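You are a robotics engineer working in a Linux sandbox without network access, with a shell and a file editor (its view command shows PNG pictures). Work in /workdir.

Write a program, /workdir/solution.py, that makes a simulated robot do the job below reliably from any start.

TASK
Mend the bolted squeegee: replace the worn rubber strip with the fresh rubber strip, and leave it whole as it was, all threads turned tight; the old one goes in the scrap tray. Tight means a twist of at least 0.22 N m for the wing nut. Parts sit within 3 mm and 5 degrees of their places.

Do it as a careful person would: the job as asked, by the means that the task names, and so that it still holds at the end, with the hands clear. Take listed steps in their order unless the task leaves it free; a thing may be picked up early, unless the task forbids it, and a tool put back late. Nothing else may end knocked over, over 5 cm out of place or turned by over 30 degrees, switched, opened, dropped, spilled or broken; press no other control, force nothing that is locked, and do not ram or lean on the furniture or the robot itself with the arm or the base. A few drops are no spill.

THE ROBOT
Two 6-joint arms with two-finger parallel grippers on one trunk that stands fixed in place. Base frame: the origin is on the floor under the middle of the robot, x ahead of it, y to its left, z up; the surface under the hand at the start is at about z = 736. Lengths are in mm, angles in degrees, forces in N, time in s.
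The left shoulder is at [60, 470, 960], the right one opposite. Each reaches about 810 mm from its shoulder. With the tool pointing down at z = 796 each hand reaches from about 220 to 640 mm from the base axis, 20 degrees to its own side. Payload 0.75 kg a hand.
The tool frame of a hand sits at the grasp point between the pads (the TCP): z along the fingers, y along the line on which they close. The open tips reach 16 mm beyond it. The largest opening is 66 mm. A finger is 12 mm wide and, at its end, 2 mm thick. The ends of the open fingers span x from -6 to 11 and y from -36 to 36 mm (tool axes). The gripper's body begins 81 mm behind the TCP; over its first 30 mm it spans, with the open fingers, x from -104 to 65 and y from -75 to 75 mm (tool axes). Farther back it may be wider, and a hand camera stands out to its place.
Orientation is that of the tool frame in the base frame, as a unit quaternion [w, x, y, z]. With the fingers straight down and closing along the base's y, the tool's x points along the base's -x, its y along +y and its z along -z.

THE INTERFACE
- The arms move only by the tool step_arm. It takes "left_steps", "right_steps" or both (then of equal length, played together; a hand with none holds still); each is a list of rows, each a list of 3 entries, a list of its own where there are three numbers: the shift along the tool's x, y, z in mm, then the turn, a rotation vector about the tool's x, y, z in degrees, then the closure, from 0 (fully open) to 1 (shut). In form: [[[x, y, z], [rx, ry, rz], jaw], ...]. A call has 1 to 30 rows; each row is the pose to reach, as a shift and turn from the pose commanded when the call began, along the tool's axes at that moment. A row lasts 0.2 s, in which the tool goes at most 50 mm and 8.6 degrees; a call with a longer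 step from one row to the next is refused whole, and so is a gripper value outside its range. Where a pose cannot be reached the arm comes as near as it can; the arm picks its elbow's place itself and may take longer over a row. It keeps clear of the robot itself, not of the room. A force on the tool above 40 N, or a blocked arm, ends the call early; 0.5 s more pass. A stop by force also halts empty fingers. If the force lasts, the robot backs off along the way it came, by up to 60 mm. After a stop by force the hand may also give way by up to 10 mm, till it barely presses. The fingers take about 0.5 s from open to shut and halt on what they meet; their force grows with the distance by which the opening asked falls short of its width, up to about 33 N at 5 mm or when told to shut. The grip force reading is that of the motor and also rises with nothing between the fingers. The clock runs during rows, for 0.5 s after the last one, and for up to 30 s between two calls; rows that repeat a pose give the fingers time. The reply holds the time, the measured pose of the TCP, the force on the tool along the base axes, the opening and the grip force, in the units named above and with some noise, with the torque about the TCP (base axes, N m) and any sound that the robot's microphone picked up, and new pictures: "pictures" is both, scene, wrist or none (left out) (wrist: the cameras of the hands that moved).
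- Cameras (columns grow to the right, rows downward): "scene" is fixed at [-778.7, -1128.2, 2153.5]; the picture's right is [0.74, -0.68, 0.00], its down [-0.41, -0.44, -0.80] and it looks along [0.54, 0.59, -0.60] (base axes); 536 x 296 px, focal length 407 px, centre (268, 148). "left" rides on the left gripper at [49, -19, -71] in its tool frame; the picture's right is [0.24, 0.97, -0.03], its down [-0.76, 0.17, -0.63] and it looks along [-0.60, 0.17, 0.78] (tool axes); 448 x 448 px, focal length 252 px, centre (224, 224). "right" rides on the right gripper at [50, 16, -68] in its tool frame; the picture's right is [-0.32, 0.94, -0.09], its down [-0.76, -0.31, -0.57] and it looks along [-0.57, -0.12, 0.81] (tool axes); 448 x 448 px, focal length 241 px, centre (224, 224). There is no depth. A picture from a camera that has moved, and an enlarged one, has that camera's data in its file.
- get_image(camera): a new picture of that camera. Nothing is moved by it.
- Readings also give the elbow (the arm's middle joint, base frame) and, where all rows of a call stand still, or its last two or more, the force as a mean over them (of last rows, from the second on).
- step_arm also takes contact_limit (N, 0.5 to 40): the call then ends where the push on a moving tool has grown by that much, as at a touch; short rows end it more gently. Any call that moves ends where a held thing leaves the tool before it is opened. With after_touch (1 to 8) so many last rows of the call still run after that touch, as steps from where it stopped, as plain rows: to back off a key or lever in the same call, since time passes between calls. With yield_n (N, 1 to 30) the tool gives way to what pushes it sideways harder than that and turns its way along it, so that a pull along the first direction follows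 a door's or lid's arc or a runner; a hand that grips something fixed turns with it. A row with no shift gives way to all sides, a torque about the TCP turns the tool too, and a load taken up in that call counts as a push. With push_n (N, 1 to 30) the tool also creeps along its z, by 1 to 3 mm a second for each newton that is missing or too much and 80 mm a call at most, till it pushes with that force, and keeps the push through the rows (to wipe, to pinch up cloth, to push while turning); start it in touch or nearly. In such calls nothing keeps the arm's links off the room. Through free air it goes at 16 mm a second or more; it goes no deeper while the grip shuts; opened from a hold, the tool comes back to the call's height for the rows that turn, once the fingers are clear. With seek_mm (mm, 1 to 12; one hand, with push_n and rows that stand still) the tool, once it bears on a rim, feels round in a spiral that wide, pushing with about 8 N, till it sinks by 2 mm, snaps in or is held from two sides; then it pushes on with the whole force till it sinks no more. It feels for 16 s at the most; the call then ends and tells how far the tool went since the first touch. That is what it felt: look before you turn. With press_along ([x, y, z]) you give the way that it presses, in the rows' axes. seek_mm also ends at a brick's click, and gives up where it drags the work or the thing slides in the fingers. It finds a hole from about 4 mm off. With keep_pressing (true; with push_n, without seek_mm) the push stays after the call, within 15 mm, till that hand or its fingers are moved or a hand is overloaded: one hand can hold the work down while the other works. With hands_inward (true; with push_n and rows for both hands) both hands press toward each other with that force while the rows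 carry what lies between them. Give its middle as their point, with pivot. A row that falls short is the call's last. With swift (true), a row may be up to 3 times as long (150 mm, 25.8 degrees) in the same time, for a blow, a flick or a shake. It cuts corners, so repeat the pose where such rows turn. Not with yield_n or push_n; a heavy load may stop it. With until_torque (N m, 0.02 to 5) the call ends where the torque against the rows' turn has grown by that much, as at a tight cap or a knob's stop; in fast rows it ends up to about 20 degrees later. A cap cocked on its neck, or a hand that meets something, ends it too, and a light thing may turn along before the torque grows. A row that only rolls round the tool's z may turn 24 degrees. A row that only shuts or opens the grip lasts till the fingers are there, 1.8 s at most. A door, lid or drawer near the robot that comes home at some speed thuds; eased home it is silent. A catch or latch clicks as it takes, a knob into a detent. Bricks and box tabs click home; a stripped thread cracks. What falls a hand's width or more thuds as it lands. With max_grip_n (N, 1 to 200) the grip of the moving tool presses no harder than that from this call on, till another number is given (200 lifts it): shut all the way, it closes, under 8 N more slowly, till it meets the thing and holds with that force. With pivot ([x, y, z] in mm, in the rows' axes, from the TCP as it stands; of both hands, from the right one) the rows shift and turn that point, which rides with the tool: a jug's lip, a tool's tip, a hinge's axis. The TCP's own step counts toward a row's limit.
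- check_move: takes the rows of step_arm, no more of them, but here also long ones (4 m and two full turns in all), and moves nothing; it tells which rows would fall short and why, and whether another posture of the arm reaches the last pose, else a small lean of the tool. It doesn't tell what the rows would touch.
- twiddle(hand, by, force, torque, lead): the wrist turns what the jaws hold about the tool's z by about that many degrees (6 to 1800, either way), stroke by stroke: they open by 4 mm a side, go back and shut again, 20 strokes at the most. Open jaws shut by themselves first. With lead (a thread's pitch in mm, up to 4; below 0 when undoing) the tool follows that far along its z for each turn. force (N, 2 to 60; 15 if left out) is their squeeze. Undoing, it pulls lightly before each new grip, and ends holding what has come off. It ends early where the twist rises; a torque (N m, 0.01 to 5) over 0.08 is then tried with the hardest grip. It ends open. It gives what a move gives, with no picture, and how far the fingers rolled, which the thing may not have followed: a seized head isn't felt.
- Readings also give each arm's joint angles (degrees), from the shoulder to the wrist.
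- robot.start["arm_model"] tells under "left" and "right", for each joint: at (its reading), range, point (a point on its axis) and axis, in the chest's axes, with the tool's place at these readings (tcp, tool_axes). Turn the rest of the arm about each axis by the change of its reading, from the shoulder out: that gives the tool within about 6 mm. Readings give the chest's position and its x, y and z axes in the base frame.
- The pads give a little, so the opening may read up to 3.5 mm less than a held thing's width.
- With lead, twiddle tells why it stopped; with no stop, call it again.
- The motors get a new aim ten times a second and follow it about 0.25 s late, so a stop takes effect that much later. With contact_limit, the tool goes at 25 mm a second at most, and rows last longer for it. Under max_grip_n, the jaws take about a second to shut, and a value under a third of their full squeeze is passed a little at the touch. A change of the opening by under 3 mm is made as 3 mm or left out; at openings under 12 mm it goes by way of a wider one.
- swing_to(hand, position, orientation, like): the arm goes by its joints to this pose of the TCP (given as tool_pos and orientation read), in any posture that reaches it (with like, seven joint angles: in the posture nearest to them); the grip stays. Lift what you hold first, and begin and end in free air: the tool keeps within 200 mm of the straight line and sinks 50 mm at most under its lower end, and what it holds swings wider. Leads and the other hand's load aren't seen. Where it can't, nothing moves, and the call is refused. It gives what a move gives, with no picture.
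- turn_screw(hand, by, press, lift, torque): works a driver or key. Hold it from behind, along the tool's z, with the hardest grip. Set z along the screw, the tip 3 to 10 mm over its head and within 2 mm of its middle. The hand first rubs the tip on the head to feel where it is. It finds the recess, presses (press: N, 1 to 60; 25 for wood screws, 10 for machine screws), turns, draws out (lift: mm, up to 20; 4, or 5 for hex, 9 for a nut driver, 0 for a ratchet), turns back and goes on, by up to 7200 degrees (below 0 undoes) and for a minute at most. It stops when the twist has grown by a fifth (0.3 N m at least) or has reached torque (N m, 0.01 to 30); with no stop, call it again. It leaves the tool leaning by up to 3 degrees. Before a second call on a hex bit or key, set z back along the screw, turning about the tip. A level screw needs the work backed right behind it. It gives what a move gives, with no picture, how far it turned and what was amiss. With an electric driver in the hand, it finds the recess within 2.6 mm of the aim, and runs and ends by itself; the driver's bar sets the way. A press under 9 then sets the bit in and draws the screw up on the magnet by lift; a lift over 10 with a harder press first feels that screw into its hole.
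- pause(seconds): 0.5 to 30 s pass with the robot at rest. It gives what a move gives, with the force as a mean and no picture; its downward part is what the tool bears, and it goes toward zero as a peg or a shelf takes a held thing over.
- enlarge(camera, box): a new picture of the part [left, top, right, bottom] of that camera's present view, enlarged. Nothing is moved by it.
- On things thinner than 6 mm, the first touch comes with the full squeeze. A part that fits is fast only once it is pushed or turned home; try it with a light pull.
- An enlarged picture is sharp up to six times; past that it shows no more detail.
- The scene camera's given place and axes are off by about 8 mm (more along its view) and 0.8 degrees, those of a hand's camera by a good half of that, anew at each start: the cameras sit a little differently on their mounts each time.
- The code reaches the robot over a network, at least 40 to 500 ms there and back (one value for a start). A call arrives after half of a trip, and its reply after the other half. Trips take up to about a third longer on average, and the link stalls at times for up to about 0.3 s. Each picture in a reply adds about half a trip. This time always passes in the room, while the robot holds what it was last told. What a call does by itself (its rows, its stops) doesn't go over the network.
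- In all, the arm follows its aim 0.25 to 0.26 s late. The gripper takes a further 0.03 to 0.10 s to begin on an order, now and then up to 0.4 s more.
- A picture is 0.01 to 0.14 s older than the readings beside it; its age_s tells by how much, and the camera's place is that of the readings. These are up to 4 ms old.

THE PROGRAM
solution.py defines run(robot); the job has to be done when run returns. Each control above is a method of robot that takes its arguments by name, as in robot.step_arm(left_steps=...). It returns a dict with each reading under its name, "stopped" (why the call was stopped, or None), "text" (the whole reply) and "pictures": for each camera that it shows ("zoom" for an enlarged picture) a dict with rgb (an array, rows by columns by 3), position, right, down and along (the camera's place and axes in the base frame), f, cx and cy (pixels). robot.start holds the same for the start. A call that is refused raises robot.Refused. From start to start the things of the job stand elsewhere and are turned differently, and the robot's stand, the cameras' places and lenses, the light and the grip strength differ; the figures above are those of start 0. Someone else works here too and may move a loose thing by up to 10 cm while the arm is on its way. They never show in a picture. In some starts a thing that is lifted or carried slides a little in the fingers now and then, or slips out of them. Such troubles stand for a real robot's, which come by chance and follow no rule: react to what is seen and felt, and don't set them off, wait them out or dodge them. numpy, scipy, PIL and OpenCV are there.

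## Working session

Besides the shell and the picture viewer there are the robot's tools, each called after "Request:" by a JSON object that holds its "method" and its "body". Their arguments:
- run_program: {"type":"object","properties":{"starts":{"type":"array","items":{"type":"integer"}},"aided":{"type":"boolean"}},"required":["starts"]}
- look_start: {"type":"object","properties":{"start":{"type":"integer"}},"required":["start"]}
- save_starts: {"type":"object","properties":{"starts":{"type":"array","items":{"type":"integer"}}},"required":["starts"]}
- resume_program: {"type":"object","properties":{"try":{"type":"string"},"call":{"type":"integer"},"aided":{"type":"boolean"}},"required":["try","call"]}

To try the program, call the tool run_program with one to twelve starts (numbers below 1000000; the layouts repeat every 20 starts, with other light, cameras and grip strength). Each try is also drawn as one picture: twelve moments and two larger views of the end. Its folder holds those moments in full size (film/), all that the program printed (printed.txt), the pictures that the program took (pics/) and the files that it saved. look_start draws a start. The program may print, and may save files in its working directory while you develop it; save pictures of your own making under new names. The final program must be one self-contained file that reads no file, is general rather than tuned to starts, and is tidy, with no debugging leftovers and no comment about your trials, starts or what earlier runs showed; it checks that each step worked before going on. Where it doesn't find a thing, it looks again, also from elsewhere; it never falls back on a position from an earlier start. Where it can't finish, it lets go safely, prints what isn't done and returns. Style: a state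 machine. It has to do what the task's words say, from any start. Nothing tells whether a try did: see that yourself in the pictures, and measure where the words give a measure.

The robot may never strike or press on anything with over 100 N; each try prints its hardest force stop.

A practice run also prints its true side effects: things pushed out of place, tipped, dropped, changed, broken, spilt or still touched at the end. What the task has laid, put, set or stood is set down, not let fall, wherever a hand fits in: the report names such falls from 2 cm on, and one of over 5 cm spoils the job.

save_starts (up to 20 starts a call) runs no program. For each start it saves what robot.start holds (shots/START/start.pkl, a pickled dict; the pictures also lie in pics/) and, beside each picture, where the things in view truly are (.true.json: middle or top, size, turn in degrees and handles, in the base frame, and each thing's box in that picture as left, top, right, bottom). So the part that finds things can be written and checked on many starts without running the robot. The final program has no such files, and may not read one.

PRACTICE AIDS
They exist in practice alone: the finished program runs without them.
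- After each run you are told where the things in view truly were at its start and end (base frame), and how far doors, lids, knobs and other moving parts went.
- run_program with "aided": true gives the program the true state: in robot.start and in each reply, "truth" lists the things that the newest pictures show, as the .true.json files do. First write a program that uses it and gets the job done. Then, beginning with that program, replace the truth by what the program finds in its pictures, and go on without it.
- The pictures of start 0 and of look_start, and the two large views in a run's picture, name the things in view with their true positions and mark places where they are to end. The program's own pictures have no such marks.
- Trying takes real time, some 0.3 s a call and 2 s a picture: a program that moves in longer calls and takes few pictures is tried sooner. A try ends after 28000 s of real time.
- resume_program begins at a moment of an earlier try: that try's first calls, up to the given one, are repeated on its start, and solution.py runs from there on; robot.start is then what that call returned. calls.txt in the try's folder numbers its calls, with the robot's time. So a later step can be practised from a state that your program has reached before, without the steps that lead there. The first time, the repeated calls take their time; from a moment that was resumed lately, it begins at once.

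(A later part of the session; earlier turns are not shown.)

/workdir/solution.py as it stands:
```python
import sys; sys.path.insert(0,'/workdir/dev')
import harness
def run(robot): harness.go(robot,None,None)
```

View /workdir/pics/m.png

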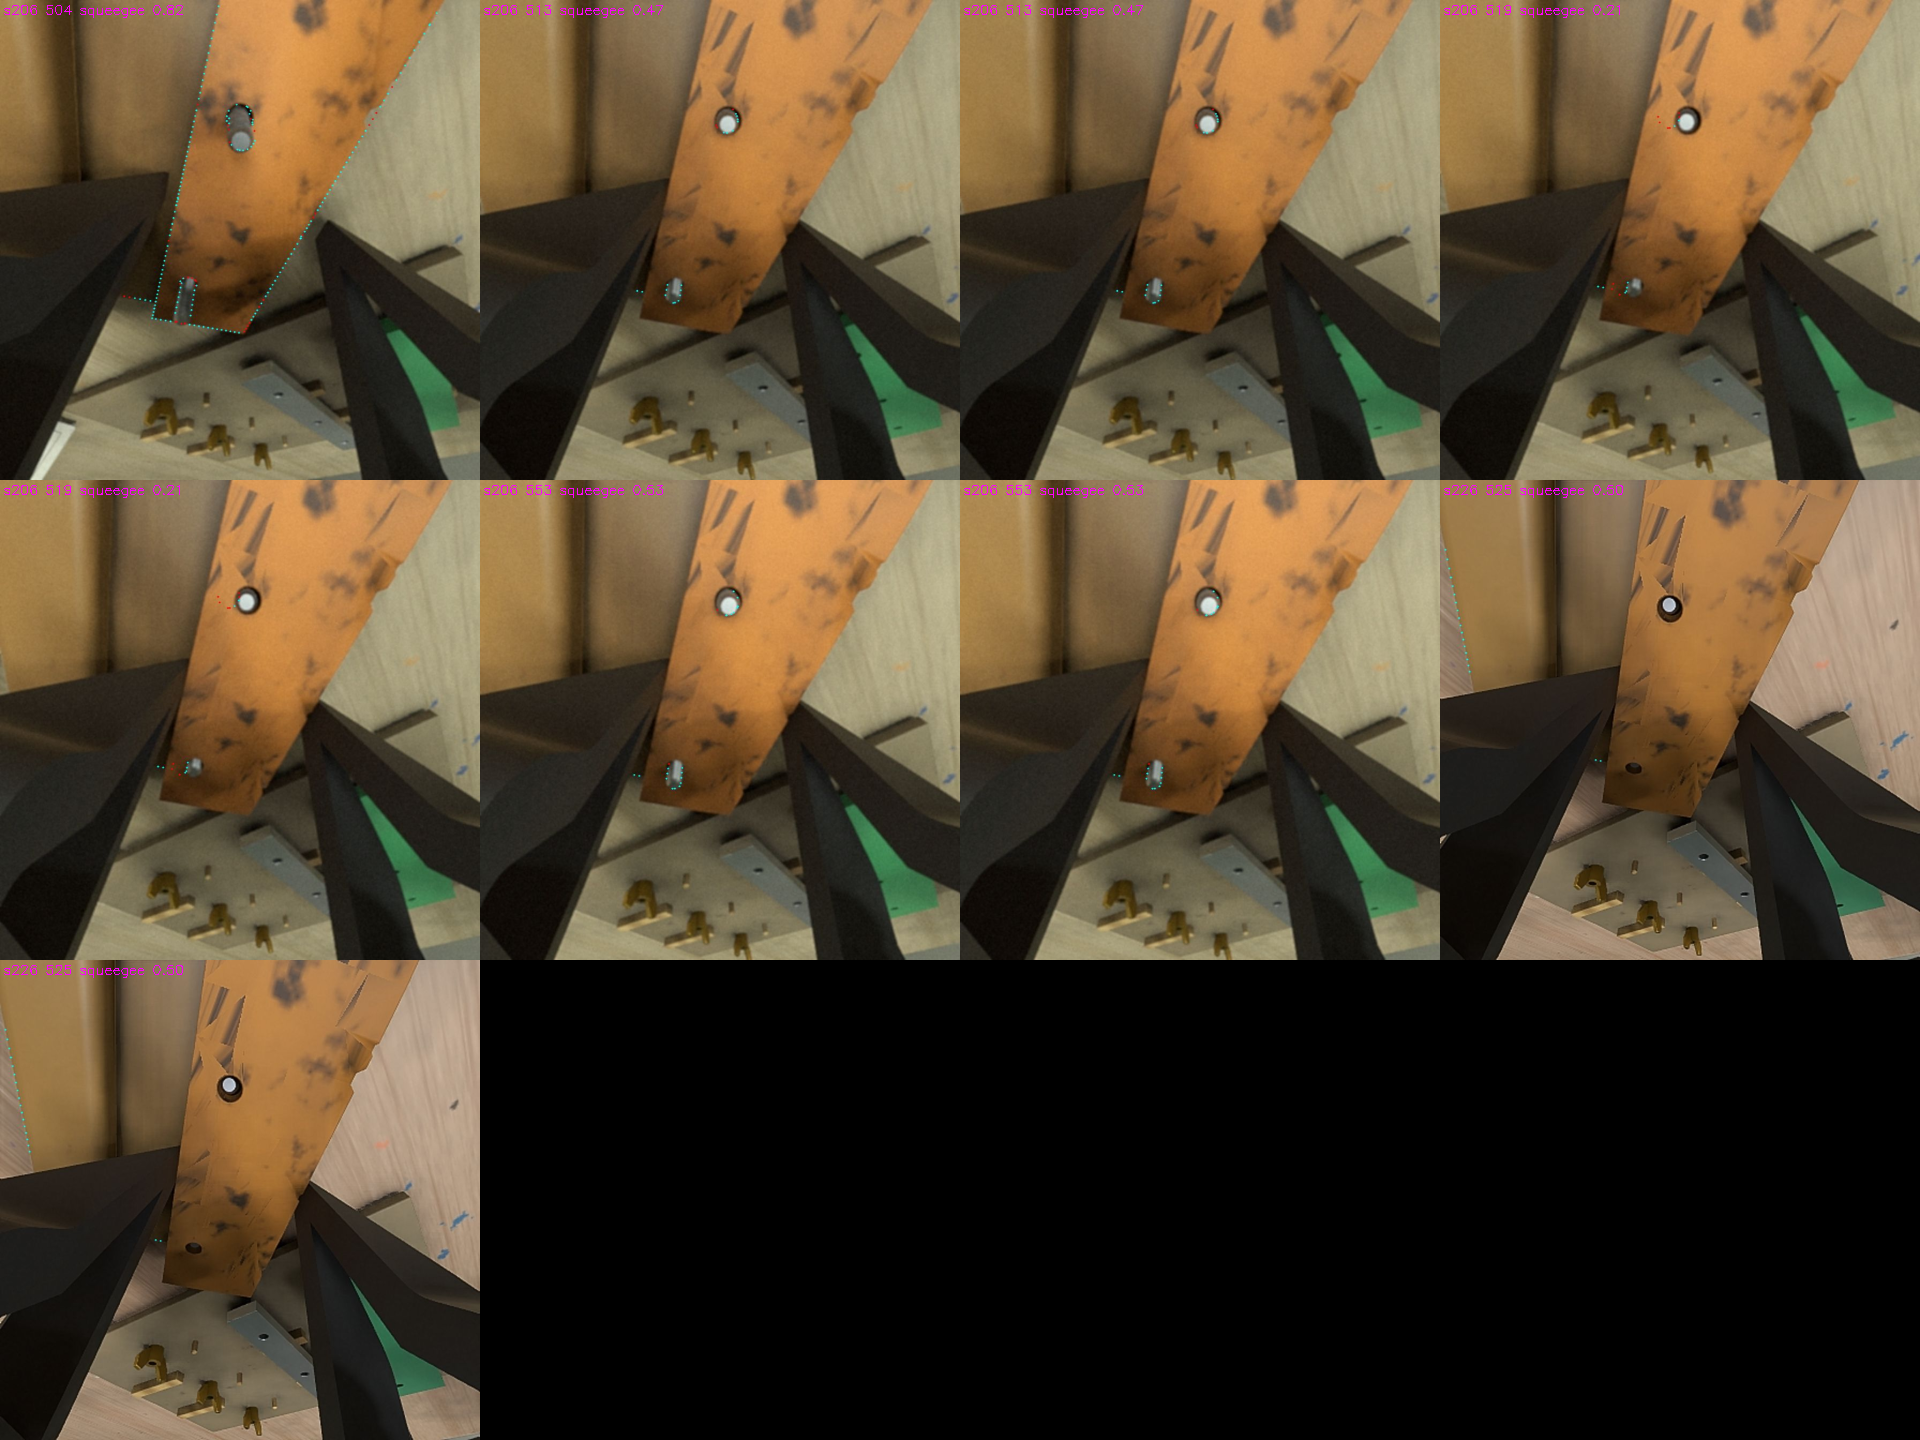

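```bash
cd /workdir && wc -l src/* && cat mk.sh && cat src/5_job.py
```

```text
  221 src/1_shapes.py
  176 src/2_vision.py
  220 src/3_arm.py
  277 src/4_scene.py
  751 src/5_job.py
 1645 total
#!/bin/bash
# mk.sh [dev|final|resume RUN_DIR CALL [EXP]]
cd /workdir; cat src/[1-9]_*.py > dev/main.py; python3 -m py_compile dev/main.py || exit 1
if [ "$1" = final ]; then cp dev/main.py solution.py; exit; fi
R=None; [ "$1" = resume ] && R="'/workdir/runs/$2/st/$3.pkl'"
X=None; [ -n "$4" ] && X="'$4'"
printf "import sys; sys.path.insert(0,'/workdir/dev')\nimport harness\ndef run(robot): harness.go(robot,$R,$X)\n" > solution.py
# --------------------------------------------------------------------- job

CRUISE = 100.                    # height of a travelling TCP over the table
ASIDE = -36.                     # shift at which a held part leaves the squeegee in view
LEAN, NUT_LEAN = 28., 45.        # how far the tool may lean near the table, and when it stands a nut up
STEADY, HOLD_DOWN = 4., 9.       # N that keep the squeegee from turning with a nut
SEATING = 16.                    # N that push a strip or the bar down the studs
SNUG, TIGHT = .06, .4            # N m; the latter with a margin over the .22 asked for
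WING_SLACK = 33.                 # turn from square at which fingers on a nut's hub meet a wing
LADEN = 5.                       # sag of an arm that bears the squeegee
BINDING = 16.                    # droop of a strip's end that is caught on its stud
STRAY = 25., 15.                 # shift and turn at which the squeegee is put back
REAIM = (0, 0), (0, .7), (0, -.7), (.7, 0), (-.7, 0)      # shifts of the aim after each miss of the studs
SETBACKS = 30                    # how many are borne before giving up

# Places over a thing, each with a yaw, from which it is surveyed.
HANDLE_STATIONS = ((10, 0, 150), 0), ((0, -60, 100), 0), ((0, -30, 100), -70), ((0, 60, 100), -70), ((0, 60, 100), 20)
STRIP_STATIONS = ((0, 0, 110), 0), ((-12, 40, 70), -80)
TRAY_STATIONS = ((-40, 0, 170), 0), ((-40, 0, 100), 0), ((0, 60, 120), -80), ((0, -60, 120), 80), ((0, -30, 90), 90)


class Job:
    """The state machine. Each state is a method that does one step, checks it and returns the next state."""

    def __init__(self, robot):
        self.left, self.right = Arm(robot, "left"), Arm(robot, "right")
        self.scene = Scene()
        self.part = self.home = None
        self.setbacks, self.hold_down = 0, HOLD_DOWN

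    # ---- looking

    def observe(self, thing, arm):
        """Looks at a thing, and once more, closer, if it doesn't show."""
        view = arm.look()
        if not self.scene.track(thing, view) and not self.scene.track(thing, arm.zoom(view, thing.pose[:3, 3], 160)):
            thing.lost = True
            raise Setback(f"the {thing.name} is not where it was")
        return view

    def sights(self, arm, thing, stations):
        """Finds a thing, and looks at it from stations over it, each given as a place and a yaw."""
        self.find(thing, arm)
        for place, yaw in stations:
            ahead = frame(thing.pose[:3, 3], (0, 0, wrap(heading(thing.pose), 180)))
            arm.move(arm.in_reach(over(ahead, place, yaw)))
            if not arm.camera_found:
                arm.find_camera()
            view = arm.look()
            if not self.scene.track_roughly(thing, view, thing.pose):
                raise Setback(f"the {thing.name} is not where it was")
            yield thing, arm.angles, view, thing.pose

    def true_up(self, arm, sights, tolerance):
        """Corrects the arm's posture by the sights, and gives the size of the things in them, as a factor."""
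        offsets, factor, poses, left_over = calibrate(arm, sights)
        if not arm.camera_found or left_over > tolerance * (1 + self.setbacks / 6):
            raise Setback(f"the views of the {arm.side} camera do not agree")
        arm.correct(offsets)
        for thing, pose in poses.items():
            thing.put(pose)
        return factor

    def find(self, thing, arm, near=None):
        """Looks for a thing from one place after another, beginning near a given thing or where it was last."""
        scene, side = self.scene, np.sign(arm.points[0, 1])
        height = 120 if thing in scene.nuts else 240
        first = thing.pose[:2, 3] if thing.known else near.pose[:2, 3] if near else np.array([400, 180 * side])
        shifts = sorted(product(np.arange(-240, 241, height), repeat=2), key=lambda shift: norm(shift) - .1 * side * shift[1])
        for (x, y), yaw in product(shifts, (0, 60 * side)):
            place = first + (.7 * x, y)
            if 150 < place[0] < 620 and -150 < side * place[1] < 720:
                self.travel(arm, arm.in_reach(over(up(scene.table), (np.clip(place[0], 270, 480), place[1], height), yaw, 20)))
                last = thing.local
                if scene.search(thing, arm.look(), place, 1.15 * height) and (not thing.astray or self.look_closely(thing, arm)):
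                    thing.lost = False
                    return
                thing.local = last
        raise Setback(f"the {thing.name} is nowhere to be seen")

    def find_again(self, thing):
        """Finds a lost thing: on the studs if it was there, or else wherever it has got to."""
        scene, arm = self.scene, self.arm_for(thing)
        if thing not in scene.parts:
            self.find(thing, arm, scene.fresh if thing is scene.board else None)
            return
        if arm is self.left:
            self.find(scene.handle, arm)
        if thing.carrier is scene.handle and self.look_closely(thing, arm):
            thing.lost = False
            return
        thing.attach(None)
        thing.astray = True
        scene.bend(thing, RESTING / 2)
        before = thing.pose
        self.find(thing, arm)
        if thing is scene.bar and thing.pose[:3, 1] @ before[:3, 1] < 0:
            thing.put(thing.pose @ spin(180))
        if norm(error(thing.pose, scene.handle.pose @ frame(thing.seat))[:2]) < 40:
            scene.track(scene.handle, arm.look())
        seated = self.on_studs(thing, thing.seat[2] + 9)
        if seated or thing is scene.worn and self.in_tray(thing):
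            thing.attach(scene.handle if seated else scene.tray)
            thing.astray = False

    def look_closely(self, part, arm):
        """Whether the part shows from close above it, from one side or another."""
        for yaw in (0, -60, 60):
            self.travel(arm, arm.in_reach(over(up(75), part.pose[:3, 3], yaw)))
            if self.scene.track(part, arm.look()):
                return True
        return False

    def in_tray(self, part):
        return norm(apply(inv(self.scene.tray.pose) @ part.pose, part.shape[0].middle) - (0, 0, TRAY_FLOOR)) < 22

    def on_studs(self, part, height):
        """Whether the part sits straight on its studs, no higher than this."""
        local, held = inv(self.scene.handle.pose) @ part.pose, part.carrier is self.left
        if part in self.scene.nuts:
            straight, slack = tilt(local) < (2.8 if held else 8), 3.5
        else:
            straight, slack = tilt(local) < 12 and abs(wrap(heading(local), 180)) < 3, 8 if held else 3.5
        return straight and norm(local[:2, 3] - part.seat[:2]) < slack and local[2, 3] < height

    # ---- moving and holding

    def arm_for(self, thing):
        scene = self.scene
        far = thing is scene.worn and thing.carrier is not scene.handle and thing.pose[1, 3] < 0
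        return self.right if far or thing is scene.tray else self.left

    def held(self, arm):
        return next((part for part in self.scene.parts if part.carrier is arm), None)

    def shortfall(self, thing, margin=0.):
        """The shift that a thing needs for the hand to work on it."""
        scene = self.scene
        places = [(-48, 0, 0)] + [nut.seat for nut in scene.nuts] if thing is scene.handle else [thing.hold]
        return max((self.arm_for(thing).shortfall(place, margin) for place in apply(thing.pose, places)), key=norm)

    def strayed(self):
        """Whether the squeegee is out of reach, or has crept or turned away from where it is worked on."""
        miss = error(self.scene.handle.pose, self.home)
        return self.shortfall(self.scene.handle).any() or norm(miss[:2]) > STRAY[0] or abs(miss[5]) > STRAY[1]

    def travel(self, arm, goal):
        """Goes up, across and down to the goal."""
        cruise = self.scene.table + CRUISE
        if norm(error(arm.pose, goal)[:2]) > 12:
            if arm.pose[2, 3] < cruise - 10:
                arm.rise(cruise - arm.pose[2, 3], 15)
            if goal[2, 3] < cruise - 10:
                arm.move(up(cruise - goal[2, 3]) @ goal)
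        arm.move(goal, 25 if goal[2, 3] > cruise - 10 else 12)

    def withdraw(self, arm):
        self.travel(arm, over(up(self.scene.table), (300, .9 * arm.points[0, 1], 250)))

    def grasp(self, part):
        """The tool's pose for taking a part."""
        pose = part.pose if part.leans else level(part.pose)
        return steepened(over(pose, part.hold + (0, 0, TIPS), part.yaw), apply(pose, part.hold), LEAN)

    def straddle(self, arm, thing, goal, opening):
        """Brings the open fingers round a thing, looking on the way. goal() is the tool's pose by the latest look."""
        arm.opening = min(opening, OPEN)
        self.travel(arm, up(30) @ goal())
        self.observe(thing, arm)
        arm.move(up(20) @ goal(), 8)
        arm.move(goal(), 6)
        self.observe(thing, arm)
        arm.settle(goal(), across=.7, yaw=1.)

    @staticmethod
    def close(arm, width):
        arm.grip(0)
        if not -6 < arm.gap - width < 2.5:
            raise Setback(f"the fingers shut on {arm.gap:.0f} mm, not on {width:.0f} mm")

    def tool_for(self, pose):
        """Where the tool stands when the held part has this pose."""
        return pose @ inv(self.part.local)

    def tool_for_setting(self, pose):
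        """Likewise, but where the tool would lean too far, the part is left on an edge from which it sinks into the pose."""
        tool, footprint = self.tool_for(pose), apply(pose, self.part.shape[0].points * (1, 1, 0))
        return steepened(tool, footprint[np.argmax(footprint @ tool[:3, 2])], NUT_LEAN if self.part in self.scene.nuts else LEAN)

    def lift_off(self):
        """Lifts the gripped part off the studs. Where it binds, it goes back down a little and tries again."""
        scene, arm, part, handle = self.scene, self.left, self.part, self.scene.handle
        start, before, strip = arm.pose, level(handle.pose), part in scene.strips
        step, wiggle = (.3, 4) if strip else (1, 1.5) if part is scene.bar else (2, 0)
        on_stud = before[2, 3] + STUD_TOP * scene.scale - part.pose[2, 3]
        clear = on_stud + (15 if strip else 10)
        part.attach(arm)
        scene.bend(part, HANGING)
        # A strip that is held by its bend leans, so that the drooping end does not bind on its stud.
        tip = part.pose @ frame((0, 100 * scene.scale, 0))
        leaning = tip @ frame(turn=(-3.5 * np.sign(part.hold[1]), 0, 0)) @ inv(tip) @ start
        height, retries = 0., 3 * strip
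        while retries >= 0:
            height = min(height + 6, clear) if strip else clear
            arm.move(up(height) @ leaning, step, wiggle)
            view, sag = arm.look(), leaning[2, 3] + height - arm.pose[2, 3]
            free = scene.stands(view, part.pose) and (max(scene.droops(part, view)) <= BINDING if strip else sag < LADEN)
            if free and height == clear:
                # A part that still hangs on the studs would take the squeegee aside with it.
                arm.move(frame(ASIDE * (start if part in scene.nuts else before)[:3, 0]) @ arm.pose, 5)
                free = scene.stands(arm.look(), handle.pose)
                if not free:
                    arm.move(up(height) @ leaning, 5)
            if not free:
                height, retries = max(min(height - 9, on_stud - 9), 0), retries - 1
                arm.move(up(height) @ leaning, 1, wiggle / 2)
            elif height == clear:
                return
        arm.move(start, 1, wiggle / 2)
        handle.put(before)
        scene.seat(part)
        part.lost = True
        raise Setback(f"the {part.name} binds on the studs")

    def work_in(self):
        """Bears on the held part and rocks it, so that it finds the studs."""
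        self.left.press(STEADY)
        for angle in (2, -4, 4, -2):
            self.left.roll(angle)

    def lower(self, goal):
        """Lowers the held part down the studs in short steps, till it is at the goal, sticks, or shifts in the fingers."""
        arm, gap, stalls = self.left, self.left.gap, 0
        while arm.pose[2, 3] > goal[2, 3] + 2 and stalls < 2 and abs(arm.gap - gap) < 1:
            height = arm.pose[2, 3] - goal[2, 3]
            arm.move(up(max(height - 3.5, 0)) @ goal, .5, 2.)
            if arm.pose[2, 3] - goal[2, 3] > height - .7:
                stalls += 1
                self.work_in()

    def is_on(self, height):
        """Whether the held part is seen to be on the studs, no higher than this."""
        scene, arm, part = self.scene, self.left, self.part
        view, droops = arm.look(), [0]
        if part in scene.strips:
            droops = scene.droops(part, view)
            scene.bend(part, np.mean(droops))
        if not (scene.track(part, view) if part in scene.nuts else scene.locate(part, view, [part.pose], HELD)):
            return False
        scene.track(scene.handle, view)
        return self.on_studs(part, height) and min(droops) > -7

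    # ---- turning nuts

    def facing(self, place, way):
        """The tool's pose at a place, looking across the bar, with room for a half turn: way is 1 to screw on, -1 to undo."""
        arm = self.left
        square = arm.handier(over(np.eye(4), place, heading(self.scene.handle.pose)), 90 * way)
        wrist = way * np.clip(way * arm.wrist(square) + (0, 35, -35)[self.setbacks % 3], 25, 150)
        return square @ spin(arm.wrist(square) - wrist)

    def face_nut(self, way):
        """Straddles the nut to turn it this way, and gives the wrist's angle."""
        arm, nut = self.left, self.part
        facing = self.facing(self.grasp(nut)[:3, 3], way)
        self.straddle(arm, nut, lambda: frame(self.grasp(nut)[:3, 3], rotvec(facing)), nut.width + 12)
        return arm.wrist(facing)

    def stroke(self, way, wrist):
        """Takes the nut by its wing tips and turns it to half a turn from the given wrist angle. Tells whether it is snug.

        The squeegee creeps toward the axis of each stroke, so that is set a little toward its home.
        """
        arm, nut = self.left, self.part
        homeward = (apply(self.home, nut.seat) - nut.pose[:3, 3]) * (1, 1, 0)
        grasp = frame(homeward / max(8, norm(homeward))) @ self.grasp(nut)
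        phase = heading(inv(arm.pose) @ grasp)
        arm.settle(grasp @ spin(-phase), across=1., height=1.8, lean=1.5, yaw=5.)
        lead_in = way * ((way * phase + 15) % 180 - 15)
< truncated lines 294-433 >
...lide @ arm.pose, 5)
        part.put(slide @ part.pose)
        arm.grip(part.width + 12)
        arm.rise(40)
        part.lost = False
        self.observe(part, arm)
        if norm(self.shortfall(part)) >= norm(shift):
            raise Setback(f"the {part.name} has come no nearer")
        return self.choose

    def unscrew(self):
        """Turns a nut up till it rises no more, and lifts it off."""
        scene, arm, nut = self.scene, self.left, self.part
        nut.astray, nut.fast, nut.twist = False, False, 0.
        rise = PITCH * scene.scale / 2
        wrist = self.face_nut(-1)
        heights = [nut.local[2, 3] - nut.seat[2]]
        for _ in range(28):
            if self.stroke(-1, wrist):
                self.swing_back(wrist)
                self.wrench(-1, 2.4 * TIGHT)
                heights = []
                if self.strayed():
                    raise Setback("the squeegee turns along with the wing nut")
            elif len(heights) > 3 and heights[-1] > 3 and np.polyfit(range(4), heights[-4:], 1)[0] < .4 * rise:
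                nut.thread = np.mean(heights[-2:])
                nut.put(frame(nut.pose[:3, 3] * (0, 0, 1) + arm.pose[:3, 3] * (1, 1, 0), (0, 0, heading(arm.pose))))
                self.lift_off()
                return self.choose
            heights.append(self.swing_back(wrist))
        raise Setback("the wing nut does not come up its stud")

    def pick(self):
        """Takes up a part, with the wrist turned so that it can also set it on the studs."""
        scene, part = self.scene, self.part
        arm = self.arm_for(part)

        def strain(turn):
            grasp = self.grasp(part) @ spin(turn)
            seated = self.left.in_reach(level(scene.handle.pose) @ frame(part.seat) @ inv(part.pose) @ grasp)
            return max(abs(arm.wrist(grasp)), abs(arm.wrist(seated)) if part in (scene.fresh, scene.bar) else 0)

        part.hold[1] = 0
        if part is scene.worn and part.carrier is scene.handle:
            # A short strip comes off the studs best when held by its bend, a long one by its middle.
            by_bend = scene.scale + (0, .02, -.02)[part.tries % 3] < SHORT
            part.hold[1] = (BENDS[0] - 2.5) * scene.scale * by_bend
        elif part.astray and part.carrier is None and part not in scene.nuts:
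            part.hold[1] = min((0, 20, -20, 40, -40), key=lambda y: scene.crowding(part, y) + abs(y) / 10)
        part.tries += 1
        offset = spin(min((0, 180), key=strain)) @ frame((0 if part in scene.nuts else -PAD[0], 0, 0))
        self.straddle(arm, part, lambda: self.grasp(part) @ offset, part.width + 14)
        self.close(arm, part.width)
        if part.carrier is scene.handle:
            self.lift_off()
        else:
            part.attach(arm)
            scene.bend(part, HANGING)
            arm.rise(25, 4)
        part.astray = part is not scene.worn and part.hold[1] != 0
        if part in scene.strips:
            view = arm.look()
            scene.find_bend(part, view)
            scene.face(part, view)
        self.observe(part, arm)
        return self.choose

    def pick_tipped(self):
        """Takes up a part that has tipped over: a nut by its wing tips, down at the ground, a flat part by its faces."""
        scene, part = self.scene, self.part
        arm, nut = self.arm_for(part), part in scene.nuts

        def goal(choice):
            if not nut:
                place = apply(part.pose, part.hold * (1, 0, 1) + (0, 25, 0))
                return over(up(TIPS), place, heading(part.pose @ spin(90)) + choice) @ frame((-PAD[0], 0, 0))
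            tips = apply(part.pose, (0, 0, 17 * scene.scale))
            tips[2] = min(apply(part.pose, solid.points)[:, 2].min() for solid in part.shape) + 2.5
            toward_wings = heading(part.pose @ spin(90)) + np.copysign(90, part.pose[2, 0])
            return over(np.eye(4), tips, toward_wings, choice) @ up(-TIPS)

        part.tries, part.astray = part.tries + 1, True
        choice = min((LEAN, LEAN / 2, 0, -LEAN / 2) if nut else (0, 180), key=lambda c: arm.strain(goal(c)) - 3 * c * nut)
        self.straddle(arm, part, lambda: goal(choice), part.width + 12)
        if nut:
            arm.press(STEADY)
        self.close(arm, part.width if nut else 9 * scene.scale)
        if not nut:
            upright = -np.degrees(np.arctan(part.pose[2, 2] / part.pose[2, 0]))
            part.put(part.pose @ frame(part.hold, (0, upright, 0)) @ frame(-part.hold))
        part.attach(arm)
        scene.bend(part, FLAT)
        arm.rise(45, 5)
        scene.track(part, arm.look())
        return self.choose

    def park(self):
        """Sets the held part down on its spot on the parts board."""
        scene, arm, part = self.scene, self.left, self.part

        def goal(turn):
            return self.tool_for_setting(level(scene.board.pose) @ frame(part.spot, (0, 0, turn)))

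        turn = min((0, 180), key=lambda turn: arm.strain(goal(turn)))
        above = over(up(140), scene.board.pose[:3, 3], heading(goal(turn)) + 180)
        self.travel(arm, arm.in_reach(above @ frame((30, 0, 0))))
        self.observe(scene.board, arm)
        self.travel(arm, up(25) @ goal(turn))
        scene.track(part, arm.look())
        arm.move(up(10) @ goal(turn), 8)
        arm.move(up(-.5) @ goal(turn), 2)
        part.attach(None)
        part.lost = part.astray = False
        scene.bend(part, RESTING)
        arm.grip(part.width + 10)
        arm.rise(30)
        self.observe(part, arm)
        return self.choose

    def hand_over(self):
        """Holds the worn strip on edge between the arms, where the right hand takes it beside the left."""
        scene, left, right, worn = self.scene, self.left, self.right, self.part
        right.rest()
        right.grip(OPEN)
        right.move(over(up(scene.table), (300, -330, 250)))
        place = (350, 0, scene.table + 180)
        offer = left.handier(frame(place, (90, 0, 0)))
        self.travel(left, frame((0, 120, 0)) @ over(np.eye(4), place, heading(left.pose) + 180))
        left.move(frame((0, 120, 0)) @ offer)
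        left.move(offer)
        scene.bend(worn, FLAT)
        self.observe(worn, left)
        taken_at = apply(inv(worn.local), PAD)[1]
        hold = frame((worn.hold[0], taken_at - 28 * np.sign(taken_at), 10 * scene.scale - TIPS), (0, 0, 90))
        hold = inv(worn.pose) @ right.handier(worn.pose @ hold) @ frame((-PAD[0], 0, 0))
        right.move(worn.pose @ hold @ up(-120))
        for distance in (70, 25):
            right.move(worn.pose @ hold @ up(-distance))
            if not scene.track_roughly(worn, right.look(), worn.pose):
                raise Setback("the right hand does not see the worn strip")
        right.move(worn.pose @ hold @ up(-15), 8)
        right.move(worn.pose @ hold, 5)
        right.settle(worn.pose @ hold, 1.2, 1.2, 1.5, 1.5)
        self.close(right, worn.width)
        worn.attach(right)
        left.grip(OPEN)
        left.move(left.pose @ up(-120))
        self.withdraw(left)
        return self.scrap

    def scrap(self):
        """Lays the worn strip in the tray."""
        scene, arm, worn = self.scene, self.right, self.part
        upside_down = worn.local[2, 2] > 0

        def goal(turn):
            lying = frame((0, 0, TRAY_FLOOR + 7), (0, 0, turn)) @ frame(turn=(0, 180 * upside_down, 0))
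            return self.tool_for_setting(level(scene.tray.pose) @ lying @ frame(-worn.shape[0].middle))

        turn = min((0, 180), key=lambda turn: arm.strain(goal(turn)))
        # Held crosswise, the strip leaves both ends of the tray in view.
        crosswise = over(level(scene.tray.pose), (0, 0, 130))
        arm.move(arm.handier(arm.in_reach(crosswise), arm.wrist(arm.in_reach(goal(turn))) / 2))
        scene.bend(worn, -HANGING if upside_down else HANGING)
        scene.track(worn, self.observe(scene.tray, arm))
        arm.move(arm.in_reach(up(80) @ goal(turn)))
        arm.move(up(38) @ goal(turn), 8)
        arm.move(goal(turn), 5)
        worn.attach(None)
        worn.put(worn.turned((180 * upside_down, 0, 0)))
        worn.lost, worn.astray = False, True
        scene.bend(worn, FLAT)
        arm.grip(worn.width + 7)
        arm.rise(90)
        self.observe(worn, arm)
        if not self.in_tray(worn):
            raise Setback("the worn strip does not lie in the tray")
        worn.attach(scene.tray)
        worn.astray = False
        self.withdraw(arm)
        return self.choose

    def fit_on(self):
        """Lowers the held part over the studs. A nut is also given its first turn."""
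        scene, arm, part = self.scene, self.left, self.part
        nut, turn, aim = part in scene.nuts, 0., np.array(REAIM[part.misses % len(REAIM)])
        part.fast, part.twist = False, 0.
        top, bottom = STUD_TOP * scene.scale, part.seat[2] + part.thread

        def goal(height, aside=0.):
            return self.tool_for(level(scene.handle.pose) @ frame((*aim + (aside, part.seat[1]), height), (0, 0, turn)))

        if nut:
            turn = error(goal(top), self.facing(goal(top)[:3, 3], 1))[5]
        self.travel(arm, goal(top + 10) @ frame((-10, 0, 0)) if nut else goal(top + 18, ASIDE))
        self.observe(part, arm)
        view = self.observe(scene.handle, arm)
        if tilt(part.local) < 172:
            part.astray = True
            raise Setback(f"the {part.name} has turned in the fingers")
        if nut:
            aim = aim + scene.stud_offset(part, arm.zoom(view, apply(part.pose, (0, 0, -3)) + 3 * arm.pose[:3, 0], 64))
        arm.move(goal(top + 10), 8)
        for height in (8, 4):
            arm.settle(goal(top + height), across=.6, yaw=.4)
            scene.track(scene.handle, self.observe(part, arm))
        arm.dip(goal(top - 1))
        if nut:
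            self.work_in()
        else:
            self.lower(goal(top - 10))
        if abs(arm.gap - part.width) > 6:
            part.attach(None)
            part.lost = True
            raise Setback(f"the {part.name} has twisted out of the fingers")
        if not self.is_on(top - 2):
            part.misses += 1
            self.lift_off()
            raise Setback(f"the {part.name} does not go onto the studs")
        if nut:
            arm.roll(175, until_torque=2 * SNUG)
            arm.press(0)
        else:
            self.lower(goal(bottom))
        scene.seat(part)
        arm.grip(part.width + 12)
        arm.rise(40)
        return self.choose

    def press_home(self):
        """Presses the strip or the bar down round each stud, till it is felt to lie flat there."""
        scene, arm, part = self.scene, self.left, self.part
        top = (NUT_SEAT if part is scene.bar else BAR_SEAT) * scene.scale
        arm.grip(14)
        for _ in range(3):
            proud = []
            for nut in scene.nuts:
                goal = over(level(scene.handle.pose), (0, nut.seat[1], top + TIPS), part.yaw)
                goal = arm.handier(goal, arm.angles[5]) @ frame((-PAD[0], 0, 0))
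                arm.move(up(35) @ goal)
                arm.move(up(2) @ goal, 4)
                arm.press(SEATING)
                proud.append(arm.pose[2, 3] - goal[2, 3])
                arm.move(up(35) @ goal, 10)
            if max(np.abs(proud)) < 4:
                self.observe(part, arm)
                part.fast = True
                return self.choose
        part.lost = part.astray = True
        raise Setback(f"the {part.name} does not lie flat on the studs")

    def screw_on(self):
        """Runs a nut down by its wings till it is snug."""
        nut, fall = self.part, PITCH * self.scene.scale / 2
        wrist = self.face_nut(1)
        heights = [nut.local[2, 3] - nut.seat[2]]
        while not self.stroke(1, wrist):
            heights.append(self.swing_back(wrist))
            if len(heights) > 6 and np.mean(heights[-7:-5]) - np.mean(heights[-2:]) < 2 * fall:
                nut.astray = True
                raise Setback("the wing nut does not run down its stud")
        if self.swing_back(wrist) > max(nut.thread - 2.5, 2):
            nut.astray = True
            raise Setback("the wing nut jams on its stud")
        nut.twist = TIGHT
        return self.choose

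    def tighten(self):
        """Tightens the snug nut. Where that fails, the margin is cut for the next time."""
        nut = self.part
        self.face_nut(1)
        nut.fast = self.wrench(1, nut.twist)
        if not nut.fast:
            nut.twist = max(.95 * nut.twist, .8 * TIGHT)
            raise Setback("the wing nut is not yet tight")
        return self.choose

    def inspect(self):
        """Looks the mended squeegee over, and takes the hand away."""
        scene, arm = self.scene, self.left
        self.travel(arm, arm.in_reach(over(level(scene.handle.pose), (0, 0, 130))))
        self.observe(scene.handle, arm)
        self.withdraw(arm)
        print("Done: the fresh strip is clamped, the wing nuts are tight and the worn strip is in the scrap tray.")

    def recover(self):
        """Notes what the hands still hold, and gets them clear of the work and of each other."""
        for arm in (self.right, self.left):
            arm.rest()
            part = self.held(arm)
            if part and abs(arm.gap - part.width) > 6:
                part.lost = True
                if arm.gap < 2.5:
                    part.attach(None)
            if not self.held(arm):
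                arm.grip(max(arm.opening, self.scene.worn.width + 8))
            if arm.pose[2, 2] > -.5:
                arm.move(arm.pose @ up(-60))
                self.withdraw(arm)
            elif arm is self.right and not self.held(arm):
                self.withdraw(arm)
            else:
                arm.rise(max(0., self.scene.table + CRUISE - arm.pose[2, 3]))
        return self.choose

    def give_up(self):
        """Sets down what is held, takes the hands away and tells what is not done."""
        for arm, set_down in ((self.right, self.scrap), (self.left, self.park)):
            self.part = self.held(arm)
            with suppress(Setback, arm.robot.Refused):
                if self.part:
                    set_down()
            with suppress(Setback, arm.robot.Refused):
                if self.held(arm):
                    arm.rise(self.scene.table + 65 - arm.pose[2, 3], 5)
            with suppress(Setback, arm.robot.Refused):
                arm.grip(OPEN)
                self.withdraw(arm)
        for part in self.scene.parts:
            if not self.done(part):
                print(f"Not done: the {part.name} is not", "in the scrap tray." if part is self.scene.worn else "fast in its place.")


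def run(robot):
    job = Job(robot)
    state = job.survey
    while state:
        try:
            state = state()
        except (Setback, robot.Refused) as trouble:
            print(f"Setback in {state.__name__}: {trouble}")
            job.setbacks += 1
            state = job.recover if job.setbacks <= SETBACKS else job.give_up
```

```bash
cd /workdir && sed -n 290,436p src/5_job.py
```

```text
        arm, nut = self.left, self.part
        arm.grip(nut.width + 12)
        arm.roll(arm.angles[5] - wrist)
        self.observe(nut, arm)
        return nut.local[2, 3] - nut.seat[2]

    def wrench(self, way, twist):
        """Twists the straddled nut by its hub and the root of a wing, and holds the squeegee down through it.

        Tells whether the nut withstood the twist. That counts only where the fingers kept their place on the hub,
        since fingertips that rub on the bar add to the twist. A squeegee that turns along is next held down harder.
        """
        arm, nut = self.left, self.part
        grasp = arm.handier(self.grasp(nut) @ spin(90 + WING_SLACK * way), 30 * way)
        arm.roll(arm.angles[5] - arm.wrist(grasp))
        arm.settle(grasp @ frame((-2, 0, 1)), across=.8, height=.7, lean=1.5, yaw=3.)
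        self.close(arm, HUB_WIDTH * self.scene.scale + 2)
        height, before = arm.pose[2, 3], self.scene.handle.pose
        arm.press(self.hold_down)
        firm = arm.roll(45 * way, 3, until_torque=twist)
        sunk = height - arm.pose[2, 3]
        arm.press(0)
        arm.grip(nut.width + 12)
        arm.rise(sunk + 3, 2)
        self.observe(nut, arm)
        if sunk > 2.5:
            self.hold_down = max(self.hold_down - 2, STEADY)
        elif way * error(self.scene.handle.pose, before)[5] > 10:
            self.hold_down = min(self.hold_down + 3, 2 * HOLD_DOWN)
        return firm and sunk <= 2.5

    # ---- states

    def survey(self):
        """Finds the squeegee and the fresh strip, and from several views their size and the left arm's true posture."""
        scene, arm = self.scene, self.left
        self.withdraw(self.right)
        sights = [*self.sights(arm, scene.handle, HANDLE_STATIONS), *self.sights(arm, scene.fresh, STRIP_STATIONS)]
        scene.resize(self.true_up(arm, sights, 1.8))
        scene.table, scene.board.lost = scene.handle.pose[2, 3], True
        self.home = frame(self.shortfall(scene.handle, 20)) @ level(scene.handle.pose)
        scene.face(scene.fresh, self.observe(scene.fresh, arm))
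        return self.choose

    def survey_tray(self):
        """Finds the scrap tray, and from several views of it the right arm's true posture."""
        scene, arm, tray = self.scene, self.right, self.scene.tray
        sights = scene.find_length(list(self.sights(arm, tray, TRAY_STATIONS)))
        tray.shape = moved(tray.shape, scale=self.true_up(arm, sights, 4.))
        self.withdraw(arm)
        return self.choose

    def choose(self):
        """Picks the next step from where the parts are."""
        scene, handle = self.scene, self.scene.handle
        if self.setbacks >= SETBACKS:
            return self.give_up
        for arm, survey in ((self.left, self.survey), (self.right, self.survey_tray)):
            if not arm.offsets.any():
                return survey
        for thing in scene.things:
            if thing.lost and not isinstance(thing.carrier, Arm):
                self.find_again(thing)
                if not self.held(self.right) and self.arm_for(thing) is self.right:
                    self.withdraw(self.right)
        dismantling = scene.worn.carrier is handle
        if dismantling:
            due = next(part for part in reversed(scene.parts) if part.carrier is handle)
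        else:
            due = next((part for part in scene.parts if not self.done(part)), None)
        self.part = self.held(self.right) or self.held(self.left) or next((part for part in scene.parts if part.astray), due)

        if self.part is None:
            return self.inspect
        if self.part.carrier is self.right:
            return self.scrap
        if self.part.carrier is self.left:
            if self.part is not due or self.part.lost or self.part.astray or norm(self.shortfall(handle)) > 15:
                return self.park
            return self.hand_over if due is scene.worn else self.fit_on
        if tilt(self.part.pose) > (42, 25)[self.part.tries % 2]:
            return self.pick_tipped
        if self.strayed() and not (self.part.astray and self.part.carrier is None):
            return self.slide_home
        if self.part.carrier is not handle:
            return self.draw_near if self.shortfall(self.part).any() else self.pick
        if dismantling or self.part.astray:
            return self.unscrew if self.part in scene.nuts else self.pick
        if self.part in scene.nuts:
            return self.tighten if self.part.twist else self.screw_on
        return self.press_home

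    def done(self, part):
        if part is self.scene.worn:
            return part.carrier is self.scene.tray
        return part.carrier is self.scene.handle and part.fast

    def slide_home(self):
        """Takes the squeegee by an end of its grip and slides it to where it is worked on."""
        scene, arm, handle = self.scene, self.left, self.scene.handle
        grasps = [over(np.eye(4), np.multiply((60.2, 55 * end, 32), scene.scale), -90 * end, -15) for end in (1, -1)]
        grasp = min(grasps, key=lambda grasp: max(arm.strain(pose @ grasp) for pose in (level(handle.pose), self.home)))
        width = 31.5 * scene.scale
        self.straddle(arm, handle, lambda: level(handle.pose) @ grasp, width + 15)
        self.close(arm, width)
        handle.lost = True
        arm.move(self.home @ grasp, 4)
        handle.put(level(arm.pose @ inv(grasp)))
        arm.grip(width + 12)
        arm.rise(40)
        handle.lost = False
        self.observe(handle, arm)
        if self.strayed():
            raise Setback("the squeegee has not come along")
        return self.choose

    def draw_near(self):
        """Slides a loose part, with the tool leaning toward it, till the upright tool reaches it."""
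        part = self.part
        arm, shift = self.arm_for(part), self.shortfall(part)
        tips = frame(apply(part.pose, part.hold))
        lean = frame(turn=np.cross((0, 0, 1), unit(shift)) * min(1 + norm(shift) / 2, 25))
        grasp = inv(level(part.pose)) @ arm.handier(up(-3) @ tips @ lean @ inv(tips) @ self.grasp(part))
        self.straddle(arm, part, lambda: level(part.pose) @ grasp, part.width + 15)
        # A flat part would roll over in a grip that leans sideways, so it is pushed by one finger.
        sideways = part not in self.scene.nuts and abs(unit(shift) @ arm.pose[:3, 1]) > .55
        arm.grip(part.width + 3 if sideways else 0)
        part.lost = True
        slide = frame(unit(shift) * min(norm(shift) + 6, 45))
        arm.move(slide @ arm.pose, 5)
        part.put(slide @ part.pose)
        arm.grip(part.width + 12)
        arm.rise(40)
        part.lost = False
        self.observe(part, arm)
        if norm(self.shortfall(part)) >= norm(shift):
            raise Setback(f"the {part.name} has come no nearer")
        return self.choose

    def unscrew(self):
        """Turns a nut up till it rises no more, and lifts it off."""
        scene, arm, nut = self.scene, self.left, self.part
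        nut.astray, nut.fast, nut.twist = False, False, 0.
        rise = PITCH * scene.scale / 2
        wrist = self.face_nut(-1)
        heights = [nut.local[2, 3] - nut.seat[2]]
        for _ in range(28):
```

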